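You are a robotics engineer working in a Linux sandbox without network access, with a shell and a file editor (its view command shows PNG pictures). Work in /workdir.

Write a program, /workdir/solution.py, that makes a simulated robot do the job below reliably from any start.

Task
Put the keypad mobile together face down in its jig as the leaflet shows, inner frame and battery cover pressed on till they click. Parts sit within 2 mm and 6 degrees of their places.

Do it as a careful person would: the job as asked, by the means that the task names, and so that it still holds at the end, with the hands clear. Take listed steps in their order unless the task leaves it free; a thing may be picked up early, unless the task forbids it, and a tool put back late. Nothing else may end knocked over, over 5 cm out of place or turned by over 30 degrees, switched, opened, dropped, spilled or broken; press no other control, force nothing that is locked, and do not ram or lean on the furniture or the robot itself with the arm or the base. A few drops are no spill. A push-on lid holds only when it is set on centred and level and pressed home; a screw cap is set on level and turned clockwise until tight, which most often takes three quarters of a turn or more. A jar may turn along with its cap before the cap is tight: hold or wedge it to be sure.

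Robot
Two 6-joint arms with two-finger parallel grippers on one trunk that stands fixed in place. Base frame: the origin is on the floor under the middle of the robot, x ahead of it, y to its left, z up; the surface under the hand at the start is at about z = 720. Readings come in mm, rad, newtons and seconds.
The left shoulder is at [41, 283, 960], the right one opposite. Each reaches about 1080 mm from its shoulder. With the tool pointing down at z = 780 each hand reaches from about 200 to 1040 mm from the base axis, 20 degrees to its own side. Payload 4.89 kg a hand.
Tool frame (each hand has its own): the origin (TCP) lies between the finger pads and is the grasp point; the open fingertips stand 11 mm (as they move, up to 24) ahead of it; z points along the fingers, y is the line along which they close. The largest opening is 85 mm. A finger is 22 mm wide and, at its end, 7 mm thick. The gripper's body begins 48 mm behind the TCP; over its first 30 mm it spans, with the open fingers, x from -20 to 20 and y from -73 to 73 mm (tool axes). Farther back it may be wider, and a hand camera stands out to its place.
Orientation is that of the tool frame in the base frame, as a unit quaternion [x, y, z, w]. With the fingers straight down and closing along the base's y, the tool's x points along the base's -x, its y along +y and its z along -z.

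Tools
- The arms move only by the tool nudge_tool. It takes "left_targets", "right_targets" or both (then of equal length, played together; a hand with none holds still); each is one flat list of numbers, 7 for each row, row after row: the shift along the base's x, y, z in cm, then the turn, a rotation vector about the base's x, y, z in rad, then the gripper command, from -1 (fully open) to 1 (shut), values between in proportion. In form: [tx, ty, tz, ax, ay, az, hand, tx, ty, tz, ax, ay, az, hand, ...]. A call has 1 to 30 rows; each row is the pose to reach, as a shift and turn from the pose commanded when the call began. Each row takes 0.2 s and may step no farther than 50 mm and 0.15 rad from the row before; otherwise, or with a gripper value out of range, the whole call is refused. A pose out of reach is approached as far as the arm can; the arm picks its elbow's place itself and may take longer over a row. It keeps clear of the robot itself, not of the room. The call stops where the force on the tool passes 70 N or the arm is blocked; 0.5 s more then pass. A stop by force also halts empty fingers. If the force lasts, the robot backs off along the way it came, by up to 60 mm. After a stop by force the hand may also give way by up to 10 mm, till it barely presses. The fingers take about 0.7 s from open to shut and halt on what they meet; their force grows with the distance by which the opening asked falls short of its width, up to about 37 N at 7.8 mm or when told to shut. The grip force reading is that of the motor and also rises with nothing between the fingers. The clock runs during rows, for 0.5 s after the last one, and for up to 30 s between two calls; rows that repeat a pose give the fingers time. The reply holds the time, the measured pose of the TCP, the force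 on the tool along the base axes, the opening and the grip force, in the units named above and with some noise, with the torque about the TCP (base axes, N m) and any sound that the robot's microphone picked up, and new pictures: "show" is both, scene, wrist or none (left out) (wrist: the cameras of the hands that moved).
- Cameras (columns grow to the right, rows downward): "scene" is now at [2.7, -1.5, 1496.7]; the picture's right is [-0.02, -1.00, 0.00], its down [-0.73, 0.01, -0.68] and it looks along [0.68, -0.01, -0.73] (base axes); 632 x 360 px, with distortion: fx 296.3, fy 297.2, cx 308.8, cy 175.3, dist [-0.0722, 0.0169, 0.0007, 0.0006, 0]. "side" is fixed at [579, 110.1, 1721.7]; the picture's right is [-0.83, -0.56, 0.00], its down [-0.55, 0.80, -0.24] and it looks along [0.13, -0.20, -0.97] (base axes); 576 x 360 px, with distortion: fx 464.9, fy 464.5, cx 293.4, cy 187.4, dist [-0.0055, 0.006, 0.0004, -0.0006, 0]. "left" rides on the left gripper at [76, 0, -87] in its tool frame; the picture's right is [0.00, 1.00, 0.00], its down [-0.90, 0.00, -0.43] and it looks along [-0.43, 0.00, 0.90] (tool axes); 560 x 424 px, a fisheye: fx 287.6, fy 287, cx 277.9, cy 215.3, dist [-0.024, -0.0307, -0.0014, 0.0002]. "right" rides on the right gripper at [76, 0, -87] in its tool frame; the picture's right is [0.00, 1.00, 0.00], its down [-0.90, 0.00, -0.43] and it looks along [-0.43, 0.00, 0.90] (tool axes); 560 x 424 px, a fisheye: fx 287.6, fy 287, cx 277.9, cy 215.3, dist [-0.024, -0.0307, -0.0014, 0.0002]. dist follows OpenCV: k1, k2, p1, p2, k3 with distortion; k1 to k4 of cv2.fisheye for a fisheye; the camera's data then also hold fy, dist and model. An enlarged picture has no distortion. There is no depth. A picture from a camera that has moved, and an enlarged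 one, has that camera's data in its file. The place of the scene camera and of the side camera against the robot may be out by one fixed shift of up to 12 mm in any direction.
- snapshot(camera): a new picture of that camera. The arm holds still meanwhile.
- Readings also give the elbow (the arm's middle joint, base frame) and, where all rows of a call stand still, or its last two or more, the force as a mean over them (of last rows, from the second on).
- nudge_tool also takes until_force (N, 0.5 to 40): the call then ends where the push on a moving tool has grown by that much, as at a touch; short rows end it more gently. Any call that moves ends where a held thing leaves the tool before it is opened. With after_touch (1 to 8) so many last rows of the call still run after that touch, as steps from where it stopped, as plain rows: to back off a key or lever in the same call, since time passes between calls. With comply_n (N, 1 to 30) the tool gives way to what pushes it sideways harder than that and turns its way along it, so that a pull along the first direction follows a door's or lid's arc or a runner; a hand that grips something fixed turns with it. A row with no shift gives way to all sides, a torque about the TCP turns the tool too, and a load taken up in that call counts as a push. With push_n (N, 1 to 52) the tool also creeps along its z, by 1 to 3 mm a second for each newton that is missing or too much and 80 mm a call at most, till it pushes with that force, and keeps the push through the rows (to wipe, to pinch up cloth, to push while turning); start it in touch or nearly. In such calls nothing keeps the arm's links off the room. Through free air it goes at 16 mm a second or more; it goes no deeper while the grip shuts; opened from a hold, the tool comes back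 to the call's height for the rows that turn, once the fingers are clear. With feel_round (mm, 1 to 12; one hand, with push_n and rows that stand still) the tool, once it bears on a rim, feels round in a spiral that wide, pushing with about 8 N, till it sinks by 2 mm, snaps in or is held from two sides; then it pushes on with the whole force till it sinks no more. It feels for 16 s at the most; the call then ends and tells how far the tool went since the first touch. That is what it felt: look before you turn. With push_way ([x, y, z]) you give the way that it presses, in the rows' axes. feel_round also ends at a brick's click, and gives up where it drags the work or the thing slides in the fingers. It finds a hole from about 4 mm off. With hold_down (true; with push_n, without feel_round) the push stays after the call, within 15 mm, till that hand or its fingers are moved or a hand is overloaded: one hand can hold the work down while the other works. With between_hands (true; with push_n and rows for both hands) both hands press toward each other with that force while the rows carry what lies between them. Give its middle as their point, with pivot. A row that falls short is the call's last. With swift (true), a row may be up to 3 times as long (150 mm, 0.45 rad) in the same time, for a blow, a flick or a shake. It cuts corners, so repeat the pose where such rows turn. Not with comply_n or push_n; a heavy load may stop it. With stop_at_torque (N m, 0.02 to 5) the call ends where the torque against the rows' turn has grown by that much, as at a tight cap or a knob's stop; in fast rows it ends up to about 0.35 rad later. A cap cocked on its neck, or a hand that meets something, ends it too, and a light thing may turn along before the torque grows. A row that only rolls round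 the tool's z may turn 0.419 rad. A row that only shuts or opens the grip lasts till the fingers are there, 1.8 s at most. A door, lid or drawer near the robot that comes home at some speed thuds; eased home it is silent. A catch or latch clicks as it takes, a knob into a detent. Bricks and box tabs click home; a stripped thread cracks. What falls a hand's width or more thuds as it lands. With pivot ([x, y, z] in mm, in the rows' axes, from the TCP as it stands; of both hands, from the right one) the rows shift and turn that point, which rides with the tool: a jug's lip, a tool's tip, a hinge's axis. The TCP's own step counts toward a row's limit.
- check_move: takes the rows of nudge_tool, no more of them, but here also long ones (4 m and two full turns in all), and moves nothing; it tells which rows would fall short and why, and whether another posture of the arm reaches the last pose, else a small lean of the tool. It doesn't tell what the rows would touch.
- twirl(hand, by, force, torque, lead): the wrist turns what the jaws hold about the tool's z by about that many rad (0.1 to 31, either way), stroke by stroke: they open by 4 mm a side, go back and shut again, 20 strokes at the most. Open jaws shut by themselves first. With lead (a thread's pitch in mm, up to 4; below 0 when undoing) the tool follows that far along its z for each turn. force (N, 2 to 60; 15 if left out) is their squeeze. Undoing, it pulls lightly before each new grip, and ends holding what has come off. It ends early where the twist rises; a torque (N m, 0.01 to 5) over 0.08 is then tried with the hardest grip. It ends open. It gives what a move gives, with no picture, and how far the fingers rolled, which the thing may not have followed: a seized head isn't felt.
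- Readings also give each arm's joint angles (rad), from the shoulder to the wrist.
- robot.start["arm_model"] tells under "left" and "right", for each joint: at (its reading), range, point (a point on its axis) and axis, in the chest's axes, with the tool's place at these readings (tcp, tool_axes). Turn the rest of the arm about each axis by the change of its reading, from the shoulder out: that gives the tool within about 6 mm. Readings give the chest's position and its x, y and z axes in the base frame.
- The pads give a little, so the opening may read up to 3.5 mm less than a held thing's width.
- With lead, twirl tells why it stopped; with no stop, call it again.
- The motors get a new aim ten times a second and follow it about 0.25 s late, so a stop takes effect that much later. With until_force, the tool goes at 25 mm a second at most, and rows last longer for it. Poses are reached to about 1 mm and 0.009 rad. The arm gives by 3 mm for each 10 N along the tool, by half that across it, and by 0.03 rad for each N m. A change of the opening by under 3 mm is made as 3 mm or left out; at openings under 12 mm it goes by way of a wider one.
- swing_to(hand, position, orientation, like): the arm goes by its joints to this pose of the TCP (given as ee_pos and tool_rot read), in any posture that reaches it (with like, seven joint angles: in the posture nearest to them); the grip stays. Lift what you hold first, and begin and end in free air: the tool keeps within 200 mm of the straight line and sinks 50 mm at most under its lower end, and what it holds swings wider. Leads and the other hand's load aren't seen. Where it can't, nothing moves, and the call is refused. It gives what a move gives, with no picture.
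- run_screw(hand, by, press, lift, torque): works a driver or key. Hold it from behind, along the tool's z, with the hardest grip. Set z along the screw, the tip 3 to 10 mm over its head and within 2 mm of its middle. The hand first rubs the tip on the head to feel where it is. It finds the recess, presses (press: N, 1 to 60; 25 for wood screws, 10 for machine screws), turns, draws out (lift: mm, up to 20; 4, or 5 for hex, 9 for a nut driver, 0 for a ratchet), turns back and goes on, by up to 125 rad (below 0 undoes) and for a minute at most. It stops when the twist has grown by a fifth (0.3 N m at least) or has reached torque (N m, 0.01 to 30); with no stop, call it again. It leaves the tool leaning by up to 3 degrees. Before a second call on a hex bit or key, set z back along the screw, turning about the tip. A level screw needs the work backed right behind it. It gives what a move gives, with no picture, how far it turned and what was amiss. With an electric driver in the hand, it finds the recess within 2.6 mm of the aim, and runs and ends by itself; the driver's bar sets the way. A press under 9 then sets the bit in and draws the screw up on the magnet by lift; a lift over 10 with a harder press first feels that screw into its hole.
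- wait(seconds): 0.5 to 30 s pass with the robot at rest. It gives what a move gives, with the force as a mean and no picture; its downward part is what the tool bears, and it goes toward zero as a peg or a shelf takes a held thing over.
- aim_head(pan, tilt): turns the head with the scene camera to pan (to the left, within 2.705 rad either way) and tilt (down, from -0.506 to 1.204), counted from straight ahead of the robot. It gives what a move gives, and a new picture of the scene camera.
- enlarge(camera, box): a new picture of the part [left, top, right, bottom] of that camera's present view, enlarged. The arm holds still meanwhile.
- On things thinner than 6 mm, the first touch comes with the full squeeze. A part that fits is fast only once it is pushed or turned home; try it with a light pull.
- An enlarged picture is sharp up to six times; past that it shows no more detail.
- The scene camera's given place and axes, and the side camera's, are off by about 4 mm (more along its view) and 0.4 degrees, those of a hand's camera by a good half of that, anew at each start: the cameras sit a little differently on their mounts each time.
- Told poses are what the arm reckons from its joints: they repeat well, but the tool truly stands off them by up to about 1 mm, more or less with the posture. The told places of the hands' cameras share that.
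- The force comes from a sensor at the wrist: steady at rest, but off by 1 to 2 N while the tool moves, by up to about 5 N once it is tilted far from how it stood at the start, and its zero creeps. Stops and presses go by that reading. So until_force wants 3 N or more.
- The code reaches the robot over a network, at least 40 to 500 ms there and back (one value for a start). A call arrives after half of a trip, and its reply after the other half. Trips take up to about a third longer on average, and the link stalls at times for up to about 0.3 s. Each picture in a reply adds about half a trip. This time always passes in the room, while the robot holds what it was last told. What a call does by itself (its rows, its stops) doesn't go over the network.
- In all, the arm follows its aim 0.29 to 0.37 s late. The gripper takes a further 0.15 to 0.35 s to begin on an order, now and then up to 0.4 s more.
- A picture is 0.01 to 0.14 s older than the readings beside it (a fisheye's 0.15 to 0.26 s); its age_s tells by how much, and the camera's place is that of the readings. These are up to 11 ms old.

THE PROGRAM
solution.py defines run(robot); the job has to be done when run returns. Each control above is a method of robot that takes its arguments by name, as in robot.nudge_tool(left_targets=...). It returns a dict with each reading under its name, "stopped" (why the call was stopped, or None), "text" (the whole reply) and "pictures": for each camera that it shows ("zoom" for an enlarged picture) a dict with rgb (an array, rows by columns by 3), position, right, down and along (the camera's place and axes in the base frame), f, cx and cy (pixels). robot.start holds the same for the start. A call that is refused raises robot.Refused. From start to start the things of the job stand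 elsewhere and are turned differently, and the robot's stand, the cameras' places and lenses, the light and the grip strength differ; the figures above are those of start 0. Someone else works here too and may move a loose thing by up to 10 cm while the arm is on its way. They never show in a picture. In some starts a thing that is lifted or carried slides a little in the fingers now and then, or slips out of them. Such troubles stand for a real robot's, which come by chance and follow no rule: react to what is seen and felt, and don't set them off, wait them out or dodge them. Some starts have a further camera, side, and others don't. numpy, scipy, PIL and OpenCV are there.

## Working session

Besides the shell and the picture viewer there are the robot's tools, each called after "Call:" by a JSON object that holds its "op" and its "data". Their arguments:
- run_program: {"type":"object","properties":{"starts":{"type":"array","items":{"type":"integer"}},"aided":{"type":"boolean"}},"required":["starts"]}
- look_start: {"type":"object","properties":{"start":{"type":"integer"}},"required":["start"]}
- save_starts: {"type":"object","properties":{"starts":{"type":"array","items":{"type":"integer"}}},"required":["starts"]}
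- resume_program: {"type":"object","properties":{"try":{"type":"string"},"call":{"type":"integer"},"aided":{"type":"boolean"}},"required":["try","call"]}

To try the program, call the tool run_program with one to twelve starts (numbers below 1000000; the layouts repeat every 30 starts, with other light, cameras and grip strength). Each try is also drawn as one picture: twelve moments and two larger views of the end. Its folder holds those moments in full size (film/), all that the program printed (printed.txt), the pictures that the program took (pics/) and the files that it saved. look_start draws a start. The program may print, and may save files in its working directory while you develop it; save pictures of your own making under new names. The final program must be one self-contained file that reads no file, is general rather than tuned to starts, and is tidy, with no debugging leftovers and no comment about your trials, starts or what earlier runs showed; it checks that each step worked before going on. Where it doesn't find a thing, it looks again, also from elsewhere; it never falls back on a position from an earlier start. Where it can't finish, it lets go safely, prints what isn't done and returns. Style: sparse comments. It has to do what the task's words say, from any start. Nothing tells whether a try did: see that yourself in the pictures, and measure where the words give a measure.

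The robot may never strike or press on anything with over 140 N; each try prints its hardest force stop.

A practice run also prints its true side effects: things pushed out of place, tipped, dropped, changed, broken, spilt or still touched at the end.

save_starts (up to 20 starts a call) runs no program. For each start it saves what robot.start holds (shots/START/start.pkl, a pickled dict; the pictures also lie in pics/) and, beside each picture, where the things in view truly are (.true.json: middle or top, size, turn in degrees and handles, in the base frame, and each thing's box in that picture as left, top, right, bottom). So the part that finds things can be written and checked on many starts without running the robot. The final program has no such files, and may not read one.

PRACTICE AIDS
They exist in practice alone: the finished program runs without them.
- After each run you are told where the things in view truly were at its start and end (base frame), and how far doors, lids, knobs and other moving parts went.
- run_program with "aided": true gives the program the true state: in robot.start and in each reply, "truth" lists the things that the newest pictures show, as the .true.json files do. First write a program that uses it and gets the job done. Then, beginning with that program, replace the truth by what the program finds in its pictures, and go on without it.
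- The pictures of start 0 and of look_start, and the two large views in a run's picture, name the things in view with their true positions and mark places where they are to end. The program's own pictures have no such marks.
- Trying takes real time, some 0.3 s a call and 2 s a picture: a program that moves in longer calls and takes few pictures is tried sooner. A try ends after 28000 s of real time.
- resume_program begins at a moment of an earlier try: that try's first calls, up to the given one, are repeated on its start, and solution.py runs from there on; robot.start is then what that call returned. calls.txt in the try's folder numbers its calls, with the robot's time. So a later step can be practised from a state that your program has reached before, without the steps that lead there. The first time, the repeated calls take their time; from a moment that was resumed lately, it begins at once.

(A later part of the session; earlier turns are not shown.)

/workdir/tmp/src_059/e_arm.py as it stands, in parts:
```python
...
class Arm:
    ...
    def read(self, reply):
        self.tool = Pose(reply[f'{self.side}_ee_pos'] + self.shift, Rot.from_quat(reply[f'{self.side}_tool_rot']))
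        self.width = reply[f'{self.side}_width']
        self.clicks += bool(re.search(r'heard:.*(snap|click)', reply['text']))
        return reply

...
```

```bash
cd /workdir; cat > tmp/fl.py <<'E'
import glob,re
for d in sorted(glob.glob('/workdir/runs/0[56]*')):
    try: L=open(d+'/notes.txt').read().split('\n')
    except: continue
    ex=[]
    for l in L:
        if 'examined' in l: ex.append(l)
        if 'FOUND' in l:
            m=re.match(r'\[(\d+)\] FOUND (.*?) (\d) \[(.*?)\]',l)
            if not m: continue
            if m[3]!='0':
                p=[float(v) for v in m[4].split()]
                best=None
                for e in ex:
                    k=re.match(r'\[(\d+)\] examined (.*?) (\d) \[(.*?)\](.*)',e)
                    if k and k[1]==m[1] and k[3]==m[3]:
                        q=[float(v) for v in k[4].split()]
                        if abs(q[0]-p[0])+abs(q[1]-p[1])<0.02: best=k[5]
                print(d[-11:],m[1],m[2],m[3],[round(v) for v in p],best)
            ex=[]
E
python tmp/fl.py | cut -c1-170 | tail -70
```

```text
062_start72 162 earpiece 1 [714, 0, 720]  y-90.1 t0.7 0.89 changed 0 like 0.96 0.99 marks 0.01 0.05 True
062_start72 333 charging socket 1 [774, -22, 720]  y41.4 t8.0 0.66 changed 0.98 like 0.98 0.90 marks 0.00 0.00 True
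062_start72 375 charging socket 2 [792, -30, 729]  y-33.8 t4.8 0.98 changed -0.13 like 0.90 0.62 marks 0.43 0.14 True
062_start72 416 charging socket 2 [825, -37, 720]  y56.1 t2.7 0.79 changed 0.67 like 0.78 0.45 marks 0.13 0.19 True
062_start72 485 charging socket 2 [831, -77, 720]  y-123.8 t1.4 0.84 changed 0.69 like 0.79 0.40 marks 0.25 0.26 True
062_start72 520 charging socket 1 [836, -73, 721]  y-123.5 t13.6 0.79 changed 0.62 like 0.79 0.76 marks 0.52 0.27 True
062_start72 595 charging socket 2 [789, 79, 722]  y-1.1 t5.1 0.71 changed 0.75 like 0.05 0.17 marks 0.11 0.09 True
062_start72 654 charging socket 3 [779, -22, 720]  y-47.4 t5.9 0.72 changed 0.60 like 0.98 0.93 marks 0.07 0.08 True
062_start72 687 charging socket 3 [764, -35, 720]  y-47.5 t1.6 0.78 changed 0.65 like 0.96 0.96 marks 0.06 0.06 True
062_start74 513 vibration motor 1 [783, 33, 720]  y-87.7 t8.3 0.72 changed 0.88 like 0.94 0.85 marks 0.00 0.01 True
062_start77 160 earpiece 2 [868, 179, 732]  y-71.7 t2.6 0.85 changed 0.73 like 0.91 0.95 marks 0.26 0.27 True
062_start78 260 charging socket 1 [781, 49, 720]  y-113.7 t5.2 0.91 changed 1.03 like 0.79 0.99 marks 0.00 0.00 True
062_start90 677 vibration motor 1 [856, -9, 720]  y86.6 t4.6 0.73 changed 1.10 like 0.87 0.95 marks 0.00 0.00 True
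062_start90 811 vibration motor 2 [674, 17, 720]  y89.0 t2.2 0.78 changed 0.76 like 0.90 0.83 marks 0.32 0.00 True
062_start91 326 earpiece 1 [738, -31, 720]  y17.6 t10.9 0.62 changed 1.11 like 0.79 0.98 marks 0.00 0.00 True
062_start91 523 charging socket 2 [712, -90, 720]  y11.6 t6.0 0.72 changed 0.69 like 0.60 0.66 marks 0.00 0.25 True
```

```bash
cd /workdir; for s in 70 71 73 74 75 76 77 78 79 90 91; do for p in "front shell" "main board" "inner frame" "battery cover"; do o=$(python seq.py 062_start$s "$p" | tail -n +2); if echo "$o" | grep -q "DROP\|SLIP"; then echo "## $s $p"; echo "$o" | cut -c1-210; fi; done; done; cat devlog.py | head -80
```

```text
## 70 inner frame
p4lD/l0/s0 g56/h1.85 DROP f@483 
497 F0(-94,1,11) y166 t9 p6rD/l0/s0 g56/h-0.18
## 70 battery cover
p5lD/l0/s0 g56/h2.26 DROP f@849 
864 F0(-48,3,16) y-95 t33 p148rD/l8/s0 HU p147rD/l12/s0 HU DRAG(-60,5)->(-59,4) z0 f@884 
898 F0(-46,2,16) y-94 t33 p153lD/l8/s0 HU p158lD/l10/s0 HU p159rD/l8/s0 HU DRAG(-40,45)->(-39,44) z-0 f@923
## 71 front shell
p4rD/l0/s0 g56/h1.04 DROP f@69 
83 F0(-58,-81,5) y-62 t11 p39rD/l2/s0 g49/h3.65 MISS p40lD/l2/s0 g49/h1.46 MISS DRAG(-36,-18)->(-36,-19) z-0 f@110 
126 F0(-60,-80,5) y-50 t10 p39lD/l2/s0 g48/h3.43 MISS p50lD/l2/s0 g48/h3.27 MISS p51rD/l2/s0 g48/h2.92 MISS DRAG(-5,-40)->(-5,-39) z5 f@165 
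180 F0(-62,-92,5) y-52 t9 p43rD/l0/s0 g49/h2.62 MISS p44lD/l0/s0 p46lD/l0/s0 g56/h0.69
## 71 main board
p7rD/l4/s0 g44/h-2.60 DROP f@579 
595 F0(61,17,7) y-93 t11 p87rD/l-8/s0 HU p94lD/l28/s0 g44/h0.88 SLIP f@616 
632 F0(54,18,7) y-95 t5 p75rD/l10/s0 HU p79lD/l-10/s0 HU DRAG(12,134)->(12,135) z4 f@658 
683 F0(64,109,4) y-91 t10 p95lD/l2/s0 HU p98lD/l-2/s0 HU p106lD/l2/s0 HU DRAG(-93,98)->(-94,98) z3 f@710 
721 F0(3,185,0) y-73 t0 p27rD/l16/s0 g43/h0.57
## 73 main board
p93lD/l46/s20 g47/h-4.37 DROP f@352 
367 F0(75,40,5) y-77 t8 p44lD/l-20/s0 g44/h0.08 SLIP f@381 
395 F0(71,40,0) y-97 t0 FAR FAR DRAG(16,134)->(17,134) z1 f@402 
427 F0(88,160,0) y-97 t0 FAR FAR FAR DRAG(16,12)->(13,11) z1 f@434 
460 F0(97,170,0) y-97 t0 FAR FAR FAR DRAG(-20,3)->(-20,3) z0 f@472 
497 F0(97,170,0) y-97 t0 FAR FAR FAR DRAG(-12,16)->(-12,16) z3 f@504 
515 F0(87,183,0) y-97 t0 FAR FAR FAR DRAG(20,-3)->(8,-1) z1 f@527 
538 F0(95,182,0) y-97 t0 FAR FAR FAR
## 74 front shell
p4rD/l0/s0 g56/h0.83 SLIP f@68 
83 F0(-98,-38,5) y-12 t4 p7lD/l0/s0 g56/h-0.07
## 75 front shell
p4rD/l0/s0 g56/h1.01 SLIP f@70 
84 F0(-50,-41,11) y-31 t10 p20rD/l0/s0 g56/h-0.60
## 75 main board
p15rD/l16/s0 g44/h-2.77 DROP f@279 CHART CHART CHART 
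465 F0(48,-6,14) y-90 t8 p100rD/l-24/s0 NW f@470 
513 F0(53,-4,6) y-90 t20 p265rD/l46/s-4 HU DRAG(-1,-135)->(-1,-135) z2 f@528 
556 F0(55,-30,5) y-90 t14 p161rD/l-34/s0 HU p164rD/l34/s0 HU p175rD/l-36/s0 HU DRAG(1,-110)->(0,-109) z0 f@583 
599 F0(57,-61,8) y-91 t0 p48rD/l4/s0 HU p41lD/l46/s0 g44/h-2.81 SLIP f@625 
652 F0(56,-64,5) y-89 t12 p152rD/l-20/s0 HU p156rD/l20/s0 HU DRAG(1,-85)->(1,-85) z0 f@673 
701 F0(57,-73,8) y-90 t0 p41lD/l-44/s0 g44/h-2.94
## 76 front shell
p67lD/l30/s0 g56/h1.09 DROP f@69 
85 F0(-78,-11,4) y-96 t3 p9lD/l4/s0 HU p10rD/l4/s0 HU DRAG(-25,31)->(-25,32) z4 f@107 
122 F0(-86,2,0) y-97 t0 p5rD/l0/s0 g56/h1.30
## 76 main board
p4lD/l0/s0 g44/h-2.31 DROP f@342 
368 F0(50,55,10) y-90 t28 p207lD/l10/s0 HU p217lD/l8/s0 HU DRAG(0,-85)->(1,-85) z9 f@386 
411 F0(54,25,5) y-91 t14 p130lD/l6/s0 HU p130rD/l24/s0 NW f@423 
450 F0(55,25,5) y-91 t14 p137rD/l-24/s0 HU DRAG(-2,-135)->(-3,-136) z5 f@467 
492 F0(62,-49,4) y-94 t12 p116rD/l8/s0 HU p121rD/l-12/s0 HU p125lD/l-2/s0 HU DRAG(20,-1)->(20,-2) z1 f@521 
547 F0(62,-49,4) y-94 t12 p128lD/l2/s0 HU p133rD/l10/s0 HU p133rD/l-10/s0 HU DRAG(30,26)->(27,24) z3 f@577 
603 F0(66,-47,0) y-93 t0 p157lD/l28/s0 HU p158rD/l28/s0 HU p164rD/l-32/s0 HU DRAG(27,-30)->(26,-30) z1 f@637 
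665 F0(81,-64,0) y-93 t0 p50lD/l16/s0 g43/h0.67
## 76 inner frame
p4lD/l0/s0 g56/h1.90 DROP f@726 
740 F0(-42,-57,13) y-79 t35 p232rD/l10/s0 HU p223rD/l12/s0 HU p232lD/l-8/s0 HU DRAG(132,26)->(132,26) z13 f@769 
784 F0(-17,-60,21) y-61 t13 p50lD/l4/s0 g56/h3.01
## 77 front shell
p4rD/l0/s0 g56/h1.07 DROP f@69 
83 F0(-44,-90,12) y-71 t16 p54lD/l8/s0 g56/h3.19
## 77 main board
p4lD/l0/s0 g44/h-2.47 DROP f@374 
400 F0(-1,1,23) y-90 t0
## 77 inner frame
p4lD/l0/s0 g56/h2.21 DROP f@433 
447 F0(-72,-70,12) y-148 t11 p17lD/l-2/s0 g56/h1.10  the inner frame is held up over its seat p5rD/l0/s0 g56/h2.00
## 78 main board
p70lD/l46/s8 g45/h-4.39 DROP f@483 
498 F0(92,12,0) y-99 t0 p88lD/l-26/s0 HU p96lD/l26/s0 HU DRAG(-12,16)->(-12,15) z3 f@521 
535 F0(81,27,0) y-99 t0 p28lD/l-16/s0 g42/h0.67 MISS p29rD/l34/s0 g42/h0.69 MISS p34rD/l-40/s0 p58lD/l-16/s0 g42/h0.29 MISS DRAG(13,84)->(12,84) z3 f@586 
600 F0(84,93,0) y-98 t0 p38lD/l16/s0 g43/h0.13  the main board is not seen between the fingers f@622 
636 F0(58,61,5) y-90 t13 p155lD/l20/s0 HU p160lD/l-20/s0 HU DRAG(20,-0)->(20,0) z2 f@658 
672 F0(58,61,5) y-90 t13 p166lD/l20/s0 HU p170lD/l-20/s0 HU p178lD/l20/s0 HU DRAG(14,14)->(14,14) z4 f@699 
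714 F0(60,65,5) y-90 t13 p174lD/l-16/s0 HU p182lD/l16/s0 HU p187lD/l-16/s0 HU DRAG(14,-14)->(13,-14) z4 f@743 
757 F0(61,63,4) y-90 t12 p192lD/l16/s0 HU p195lD/l-16/s0 HU p204lD/l16/s0 HU
## 79 main board
p12lD/l14/s0 g44/h-2.50 DROP f@352 
367 F0(55,12,8) y-89 t17 p153lD/l-46/s0 NW f@372 
397 F0(54,12,8) y-89 t23 p258lD/l46/s4 HU DRAG(1,-85)->(1,-26) z6 f@413 
427 F0(55,10,5) y-90 t13 p146rD/l46/s0 HU p153rD/l-46/s0 HU p155lD/l-34/s0 HU DRAG(-0,-85)->(-1,-29) z6 f@462 
488 F0(56,4,6) y-90 t1 p92lD/l2/s0 NW f@493 
508 F0(55,4,7) y-90 t2 p100rD/l12/s0 NW f@513 
540 F0(55,4,5) y-90 t10 p134rD/l-34/s0 NW f@544 
571 F0(54,4,5) y-90 t14 DRAG(-0,-85)->(-1,-84) z6 f@578 
605 F0(57,-39,5) y-90 t14 p157rD/l40/s0 HU p163rD/l-40/s0 HU p166rD/l40/s0 HU DRAG(0,-40)->(-0,-39) z6 f@636 
664 F0(56,-56,5) y-90 t13 p172rD/l-34/s0 HU p172lD/l-46/s0 HU p178rD/l34/s0 HU DRAG(0,-20)->(-1,-19) z5 f@697 
725 F0(56,-62,5) y-90 t14 p182lD/l46/s0 HU p180rD/l-32/s0 HU p186lD/l-46/s0 HU DRAG(-0,-20)->(-1,-19) z10
## 90 front shell
p4rD/l0/s0 g56/h1.06 DROP f@68 
82 F0(-46,-64,12) y-46 t25 p97rD/l6/s0 HU p97lD/l6/s0 HU DRAG(-43,-42)->(-44,-42) z0 f@102 
117 F0(-46,-64,12) y-46 t25 p105lD/l6/s0 HU p112lD/l6/s0 HU p113lD/l8/s0 HU DRAG(-60,1)->(-61,1) z-0 f@142 
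157 F0(-44,-54,10) y-44 t19 p74rD/l8/s0 HU p74rD/l8/s0 HU p86rD/l8/s0 HU DRAG(1,-85)->(2,-85) z-0 f@184 
199 F0(-43,-54,10) y-44 t22 p122rD/l-4/s0 HU p120lD/l6/s0 HU p120lD/l-4/s0 HU DRAG(-79,76)->(-79,76) z6 f@226 
241 F0(-87,-18,10) y-51 t10 p45rD/l2/s0 g56/h-0.56
## 91 front shell
p4rD/l0/s0 g56/h0.66 SLIP f@69 
83 F0(-43,-38,13) y-98 t26 p111rD/l8/s0 HU p112lD/l8/s0 HU DRAG(-59,8)->(-59,8) z5 f@103 
118 F0(-43,-38,13) y-98 t26 p110lD/l-6/s0 HU p115lD/l6/s0 HU p120lD/l-4/s0 HU DRAG(-88,-67)->(-87,-67) z0 f@146 
162 F0(-43,-38,13) y-98 t26 p119rD/l6/s0 HU p116rD/l8/s0 HU p133rD/l6/s0 HU DRAG(-15,-109)->(-14,-109) z5 f@191 
205 F0(-63,-106,5) y-92 t10 p54rD/l0/s0 g48/h3.79 MISS p54lD/l0/s0 g56/h1.79 SLIP f@232 
248 F0(-65,-92,5) y-89 t9 p54lD/l0/s0 g48/h1.33 MISS p65lD/l0/s0 p65lD/l0/s0 g56/h0.45


# ---- development hooks
import pickle as _pk, time as _tm, traceback as _tb
np.set_printoptions(precision=2, suppress=True, linewidth=200)
_LOG, _TXT, _ST = [], [], {}
def _f(a):
    if isinstance(a, (float, np.floating)): return '%.2f' % a
    if isinstance(a, Pose): return '%s y%.1f t%.1f' % (a.p, np.degrees(a.yaw), np.degrees(a.tilt))
    return str(a)
def note(*a):
    _TXT.append('[%d] ' % _ST.get('n', 0) + ' '.join(_f(x) for x in a))
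def _pp(p): return (p.p, p.r.as_quat())
def _plain(v):
    d = dict(v.__dict__)
    for k in ('told', 'pose'): d[k] = _pp(d[k])
    d['covers'] = [(_pp(b.pose), b.low, b.high) for b in d['covers']]
    d['rgb'] = cv2.imencode('.jpg', d['rgb'], [cv2.IMWRITE_JPEG_QUALITY, 98, cv2.IMWRITE_JPEG_SAMPLING_FACTOR, cv2.IMWRITE_JPEG_SAMPLING_FACTOR_444])[1]
    return d
_SH = {p.name + ('/%d' % k if k else ''): s for p in STEPS for k, s in enumerate(p.looks)}; _SH['jig'] = JIG
_PT = {p.name: p for p in STEPS}
_spot = spot
def spot(shape, view, near, *a, **k):
    pose, match = _spot(shape, view, near, *a, **k)
    name = [n for n, s in _SH.items() if s is shape][0]
    who = [f.name for f in _tb.extract_stack()[:-1] if f.name != '<listcomp>'][-1]
    if who != 'calibrate':
        note('  spot#%d' % len(_LOG), who, name, pose, 'd', pose.p - near.p, 'm', match)
    _LOG.append(dict(name=name, who=who, view=_plain(view), near=_pp(near), args=a[:4], pose=_pp(pose), match=match))
    return pose, match
_chart = Bench.chart
def _chart2(self, views, *a):
    t = _tm.time(); _chart(self, views, *a)
    _ST.setdefault('charts', []).append(([_plain(v) for v in views], _pp(self.jig)))
    note('chart %.0fs' % (_tm.time() - t), 'missing', [p.name for p in STEPS if p not in self.loose and p not in self.fitted], 'jig', self.jig)
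Bench.chart = _chart2
class _Robot:
    def __init__(s, r): s.r = r; s.start = r.start; s.Refused = r.Refused
    def __getattr__(s, name):
        f = getattr(s.r, name)
        def call(**k):
            _ST['n'] = _ST.get('n', 0) + 1
            res = f(**k)
            if res.get('stopped') and 'as much as was asked' not in res['stopped']: note('  STOP', res['stopped'][:200])
            for l in res['text'].split('\n'):
                if 'heard' in l: note('  SOUND', l[:200])
            if res.get('truth'): _ST['truth'] = res['truth']
            return res
        return call
def _enc(o):
    if isinstance(o, Pose): return ('POSE', o.p, o.r.as_quat())
    if isinstance(o, Part): return ('PART', o.name)
    if isinstance(o, dict): return {_enc(k): _enc(v) for k, v in o.items()}
    if isinstance(o, list): return [_enc(v) for v in o]
    return o
def _dec(o):
    if isinstance(o, tuple) and o and isinstance(o[0], str) and o[0] == 'POSE': return Pose(o[1], Rot.from_quat(o[2]))
    if isinstance(o, tuple) and o and isinstance(o[0], str) and o[0] == 'PART': return _PT[o[1]]
    if isinstance(o, dict): return {_dec(k): _dec(v) for k, v in o.items()}
    if isinstance(o, list): return [_dec(v) for v in o]
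    return o
import zlib as _zl
def _earlier(job):
    if job.earlier and _ST.get('in_part'):
        arm, views, known = job.earlier
        return arm.side, [_plain(v) for v in views], [(_pp(b.pose), b.low, b.high) for b in known]
def _unplain(d):
    v = View.__new__(View); v.__dict__.update(d); v.rgb = cv2.imdecode(v.rgb, 1)
    P = lambda t: Pose(t[0], Rot.from_quat(t[1]))
    v.told = P(d['told']); v.pose = P(d['pose']); v.covers = [Box(P(a), b, c) for a, b, c in d['covers']]
    return v
_remember = Job.remember_jig
def _remember2(self):
    if not _ST.pop('keep', False): _remember(self)
    _ST['in_part'] = True
Job.remember_jig = _remember2
_changes = Job.changes
def _changes2(self):
    out = _changes(self)
    _ST.setdefault('changes', []).append((_ST.get('n'), [_plain(c.view) for c in out], [cv2.imencode('.png', (c.map * 255).astype(np.uint8))[1] for c in out]))
```

```bash
cd /workdir; cp -r src tmp/src_062; sed -n '80,200p' devlog.py; cat tmp/drop.py; cat tmp/w1.py; cat ed.py
```

```text
    _ST.setdefault('changes', []).append((_ST.get('n'), [_plain(c.view) for c in out], [cv2.imencode('.png', (c.map * 255).astype(np.uint8))[1] for c in out]))
    return out
Job.changes = _changes2
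def _snap(self, part):
    _ST.setdefault('states', {})[_ST.get('n', 0)] = _zl.compress(_pk.dumps(dict(step=STEPS.index(part), bench=_enc(self.bench.__dict__), working=self.working and self.working.side, earlier=_earlier(self),
        arms=[_enc({k: (dict(v, rgb=np.zeros_like(v['rgb'])) if k == 'lens' else v) for k, v in a.__dict__.items() if k != 'robot'}) for a in self.arms])), 1)
_fit_part = Job.fit_part
def _fit_part2(self, part):
    _ST['in_part'] = False
    _snap(self, part)
    note('==', part.name)
    return _fit_part(self, part)
Job.fit_part = _fit_part2
_find = Job.find
def _find2(self, part):
    if part in self.bench.last_seen or part not in self.bench.loose:
        _snap(self, part)
        note('-- find', part.name)
    return _find(self, part)
Job.find = _find2
RESUME = None
def _restore(robot, state):
    state = _pk.loads(_zl.decompress(state))
    job = Job.__new__(Job); job.bench = Bench(); job.bench.__dict__.update(_dec(state['bench'])); job.arms = []
    job.asides = cycle([70, -70, 0]); job.failed = Counter(); job.moves = Counter(); job.faced = False
    for d in state['arms']:
        a = Arm.__new__(Arm); a.grasp = None; a.__dict__.update(_dec(d)); a.robot = robot; job.arms.append(a)
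    job.working = {a.side: a for a in job.arms}.get(state['working'])
    job.earlier = None
    if state.get('earlier'):
        side, views, known = state['earlier']; _ST['keep'] = True
        job.earlier = {a.side: a for a in job.arms}[side], [_unplain(v) for v in views], [Box(Pose(a[0], Rot.from_quat(a[1])), b, c) for a, b, c in known]
    return job
def _resumed(robot):
    import glob
    state = _pk.load(open(sorted(glob.glob('/workdir/runs/%s*/log.pkl' % RESUME[0]), key=len)[0], 'rb'))['states'][RESUME[1]]
    _ST['n'] = RESUME[1]
    job = _restore(robot, state)
    if 'experiment' in globals(): return experiment(job)
    job.prepare = lambda: None
    job.bench.last_seen = {p: v for p, v in job.bench.last_seen.items() if p not in job.bench.loose}
    globals()['Job'] = lambda robot: job
    if len(RESUME) > 2: del STEPS[RESUME[2]:]
    _run(robot)
_run = run
def run(robot):
    t = _tm.time()
    try:
        (_resumed if RESUME else _run)(_Robot(robot))
    except Exception:
        print(_tb.format_exc()[-1500:])
    finally:
        open('notes.txt', 'w').write('\n'.join(_TXT) + '\n')
        _pk.dump(dict(log=_LOG, charts=_ST.get('charts'), states=_ST.get('states'), changes=_ST.get('changes')), open('log.pkl', 'wb'))
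        print('real %.0fs cpu %.0fs' % (_tm.time() - t, _tm.process_time()))
# practice only: lets parts fall on the way
_rng = np.random.default_rng()
_DROP = {}
_WHICH = [STEPS[k] for k in _rng.permutation(len(STEPS))[:5]]
_rows = Arm.rows
def _rows2(self, poses, **options):
    g = self.grasp
    if _ST.get('n', 0) > 930 and not g and not _DROP.get('out'):
        _DROP['out'] = True
        raise Lost('the test is over')
    who = [f.name for f in _tb.extract_stack()]
    if g and 'recover' not in who and 'carry' in who and 'place' in who and not options:
        job = _DROP['job']
        if g.part not in _DROP:
            d = np.linalg.norm((self.aim.p - job.bench.seat(g.part).p)[:2])
            _DROP[g.part] = _rng.uniform(12, min(d, 125) if _rng.random() < 0.85 else d) if g.part in _WHICH else -1
        near = [k for k, q in enumerate(poses) if np.linalg.norm(((q @ g.tool(ORIGIN).inv()).p - job.bench.seat(g.part).p)[:2]) < _DROP[g.part]]
        if near and np.linalg.norm((poses[-1].p - self.aim.p)[:2]) > 5:
            k = near[0]; _DROP[g.part] = -1
            flat = []
            poses = poses[:k + 2]
            opened = float(np.clip(1 - 2 * (g.span + 6) / 85, -1, 1))
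            for i, pose in enumerate(poses):
                flat += [*(pose.p - self.aim.p) / 10, *(pose.r * self.aim.r.inv()).as_rotvec(), opened if i >= k else self.command]
            self.read(self.robot.nudge_tool(**{f'{self.side}_targets': [float(v) for v in flat]}))
            self.aim, self.command = self.tool, opened
            note('FORCED DROP', g.part.name, job.bench.jig.inv().apply(self.tool.p))
            raise Slip(f'the {g.part.name} was dropped (test)')
    return _rows(self, poses, **options)
Arm.rows = _rows2
_fp = Job.fit_part
def _fp2(self, part):
    _DROP['job'] = self
    return _fp(self, part)
Job.fit_part = _fp2
import sys; sys.path.insert(0,'/workdir')
import pickle, numpy as np, glob
import solution as S
from scipy.spatial.transform import Rotation as Rot
def job_at(run,n):
    st=pickle.load(open(f'/workdir/runs/{run}/log.pkl','rb'))['states'][n]
    return S._restore(None,st)
job=job_at('059_start65',367); b=job.bench; print(b.board_rest.p,b.jig.p)
for p,yaw,roll in (([905.15,-44.86,727.77],-71.3,21.8),([905.15,-44.86,727.77],-71.3,-21.8),([897.8,-21.8,724.2],-81,13),([897.8,-21.8,724.2],-81,-13),([906,-44,724.6],-73,7)):
    b.loose[S.BOARD]=S.Pose(p,S.turn(np.radians(yaw))*Rot.from_rotvec([np.radians(roll),0,0]))
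    ways=[]
    for _ in range(3): ways.append(b.way_out(S.BOARD,ways))
    print(p,roll,*ways)
job=job_at('059_start66',373); b=job.bench; print(b.jig.p)
b.loose[S.BOARD]=S.Pose([752.97,72.46,745.26],S.turn(np.radians(-90.6))); ways=[]
for _ in range(3): ways.append(b.way_out(S.BOARD,ways))
print(*ways)
def sub(path, a, b):
    path='/workdir/'+path
    s=open(path).read(); assert s.count(a)==1,(path,a,s.count(a)); open(path,'w').write(s.replace(a,b))
```

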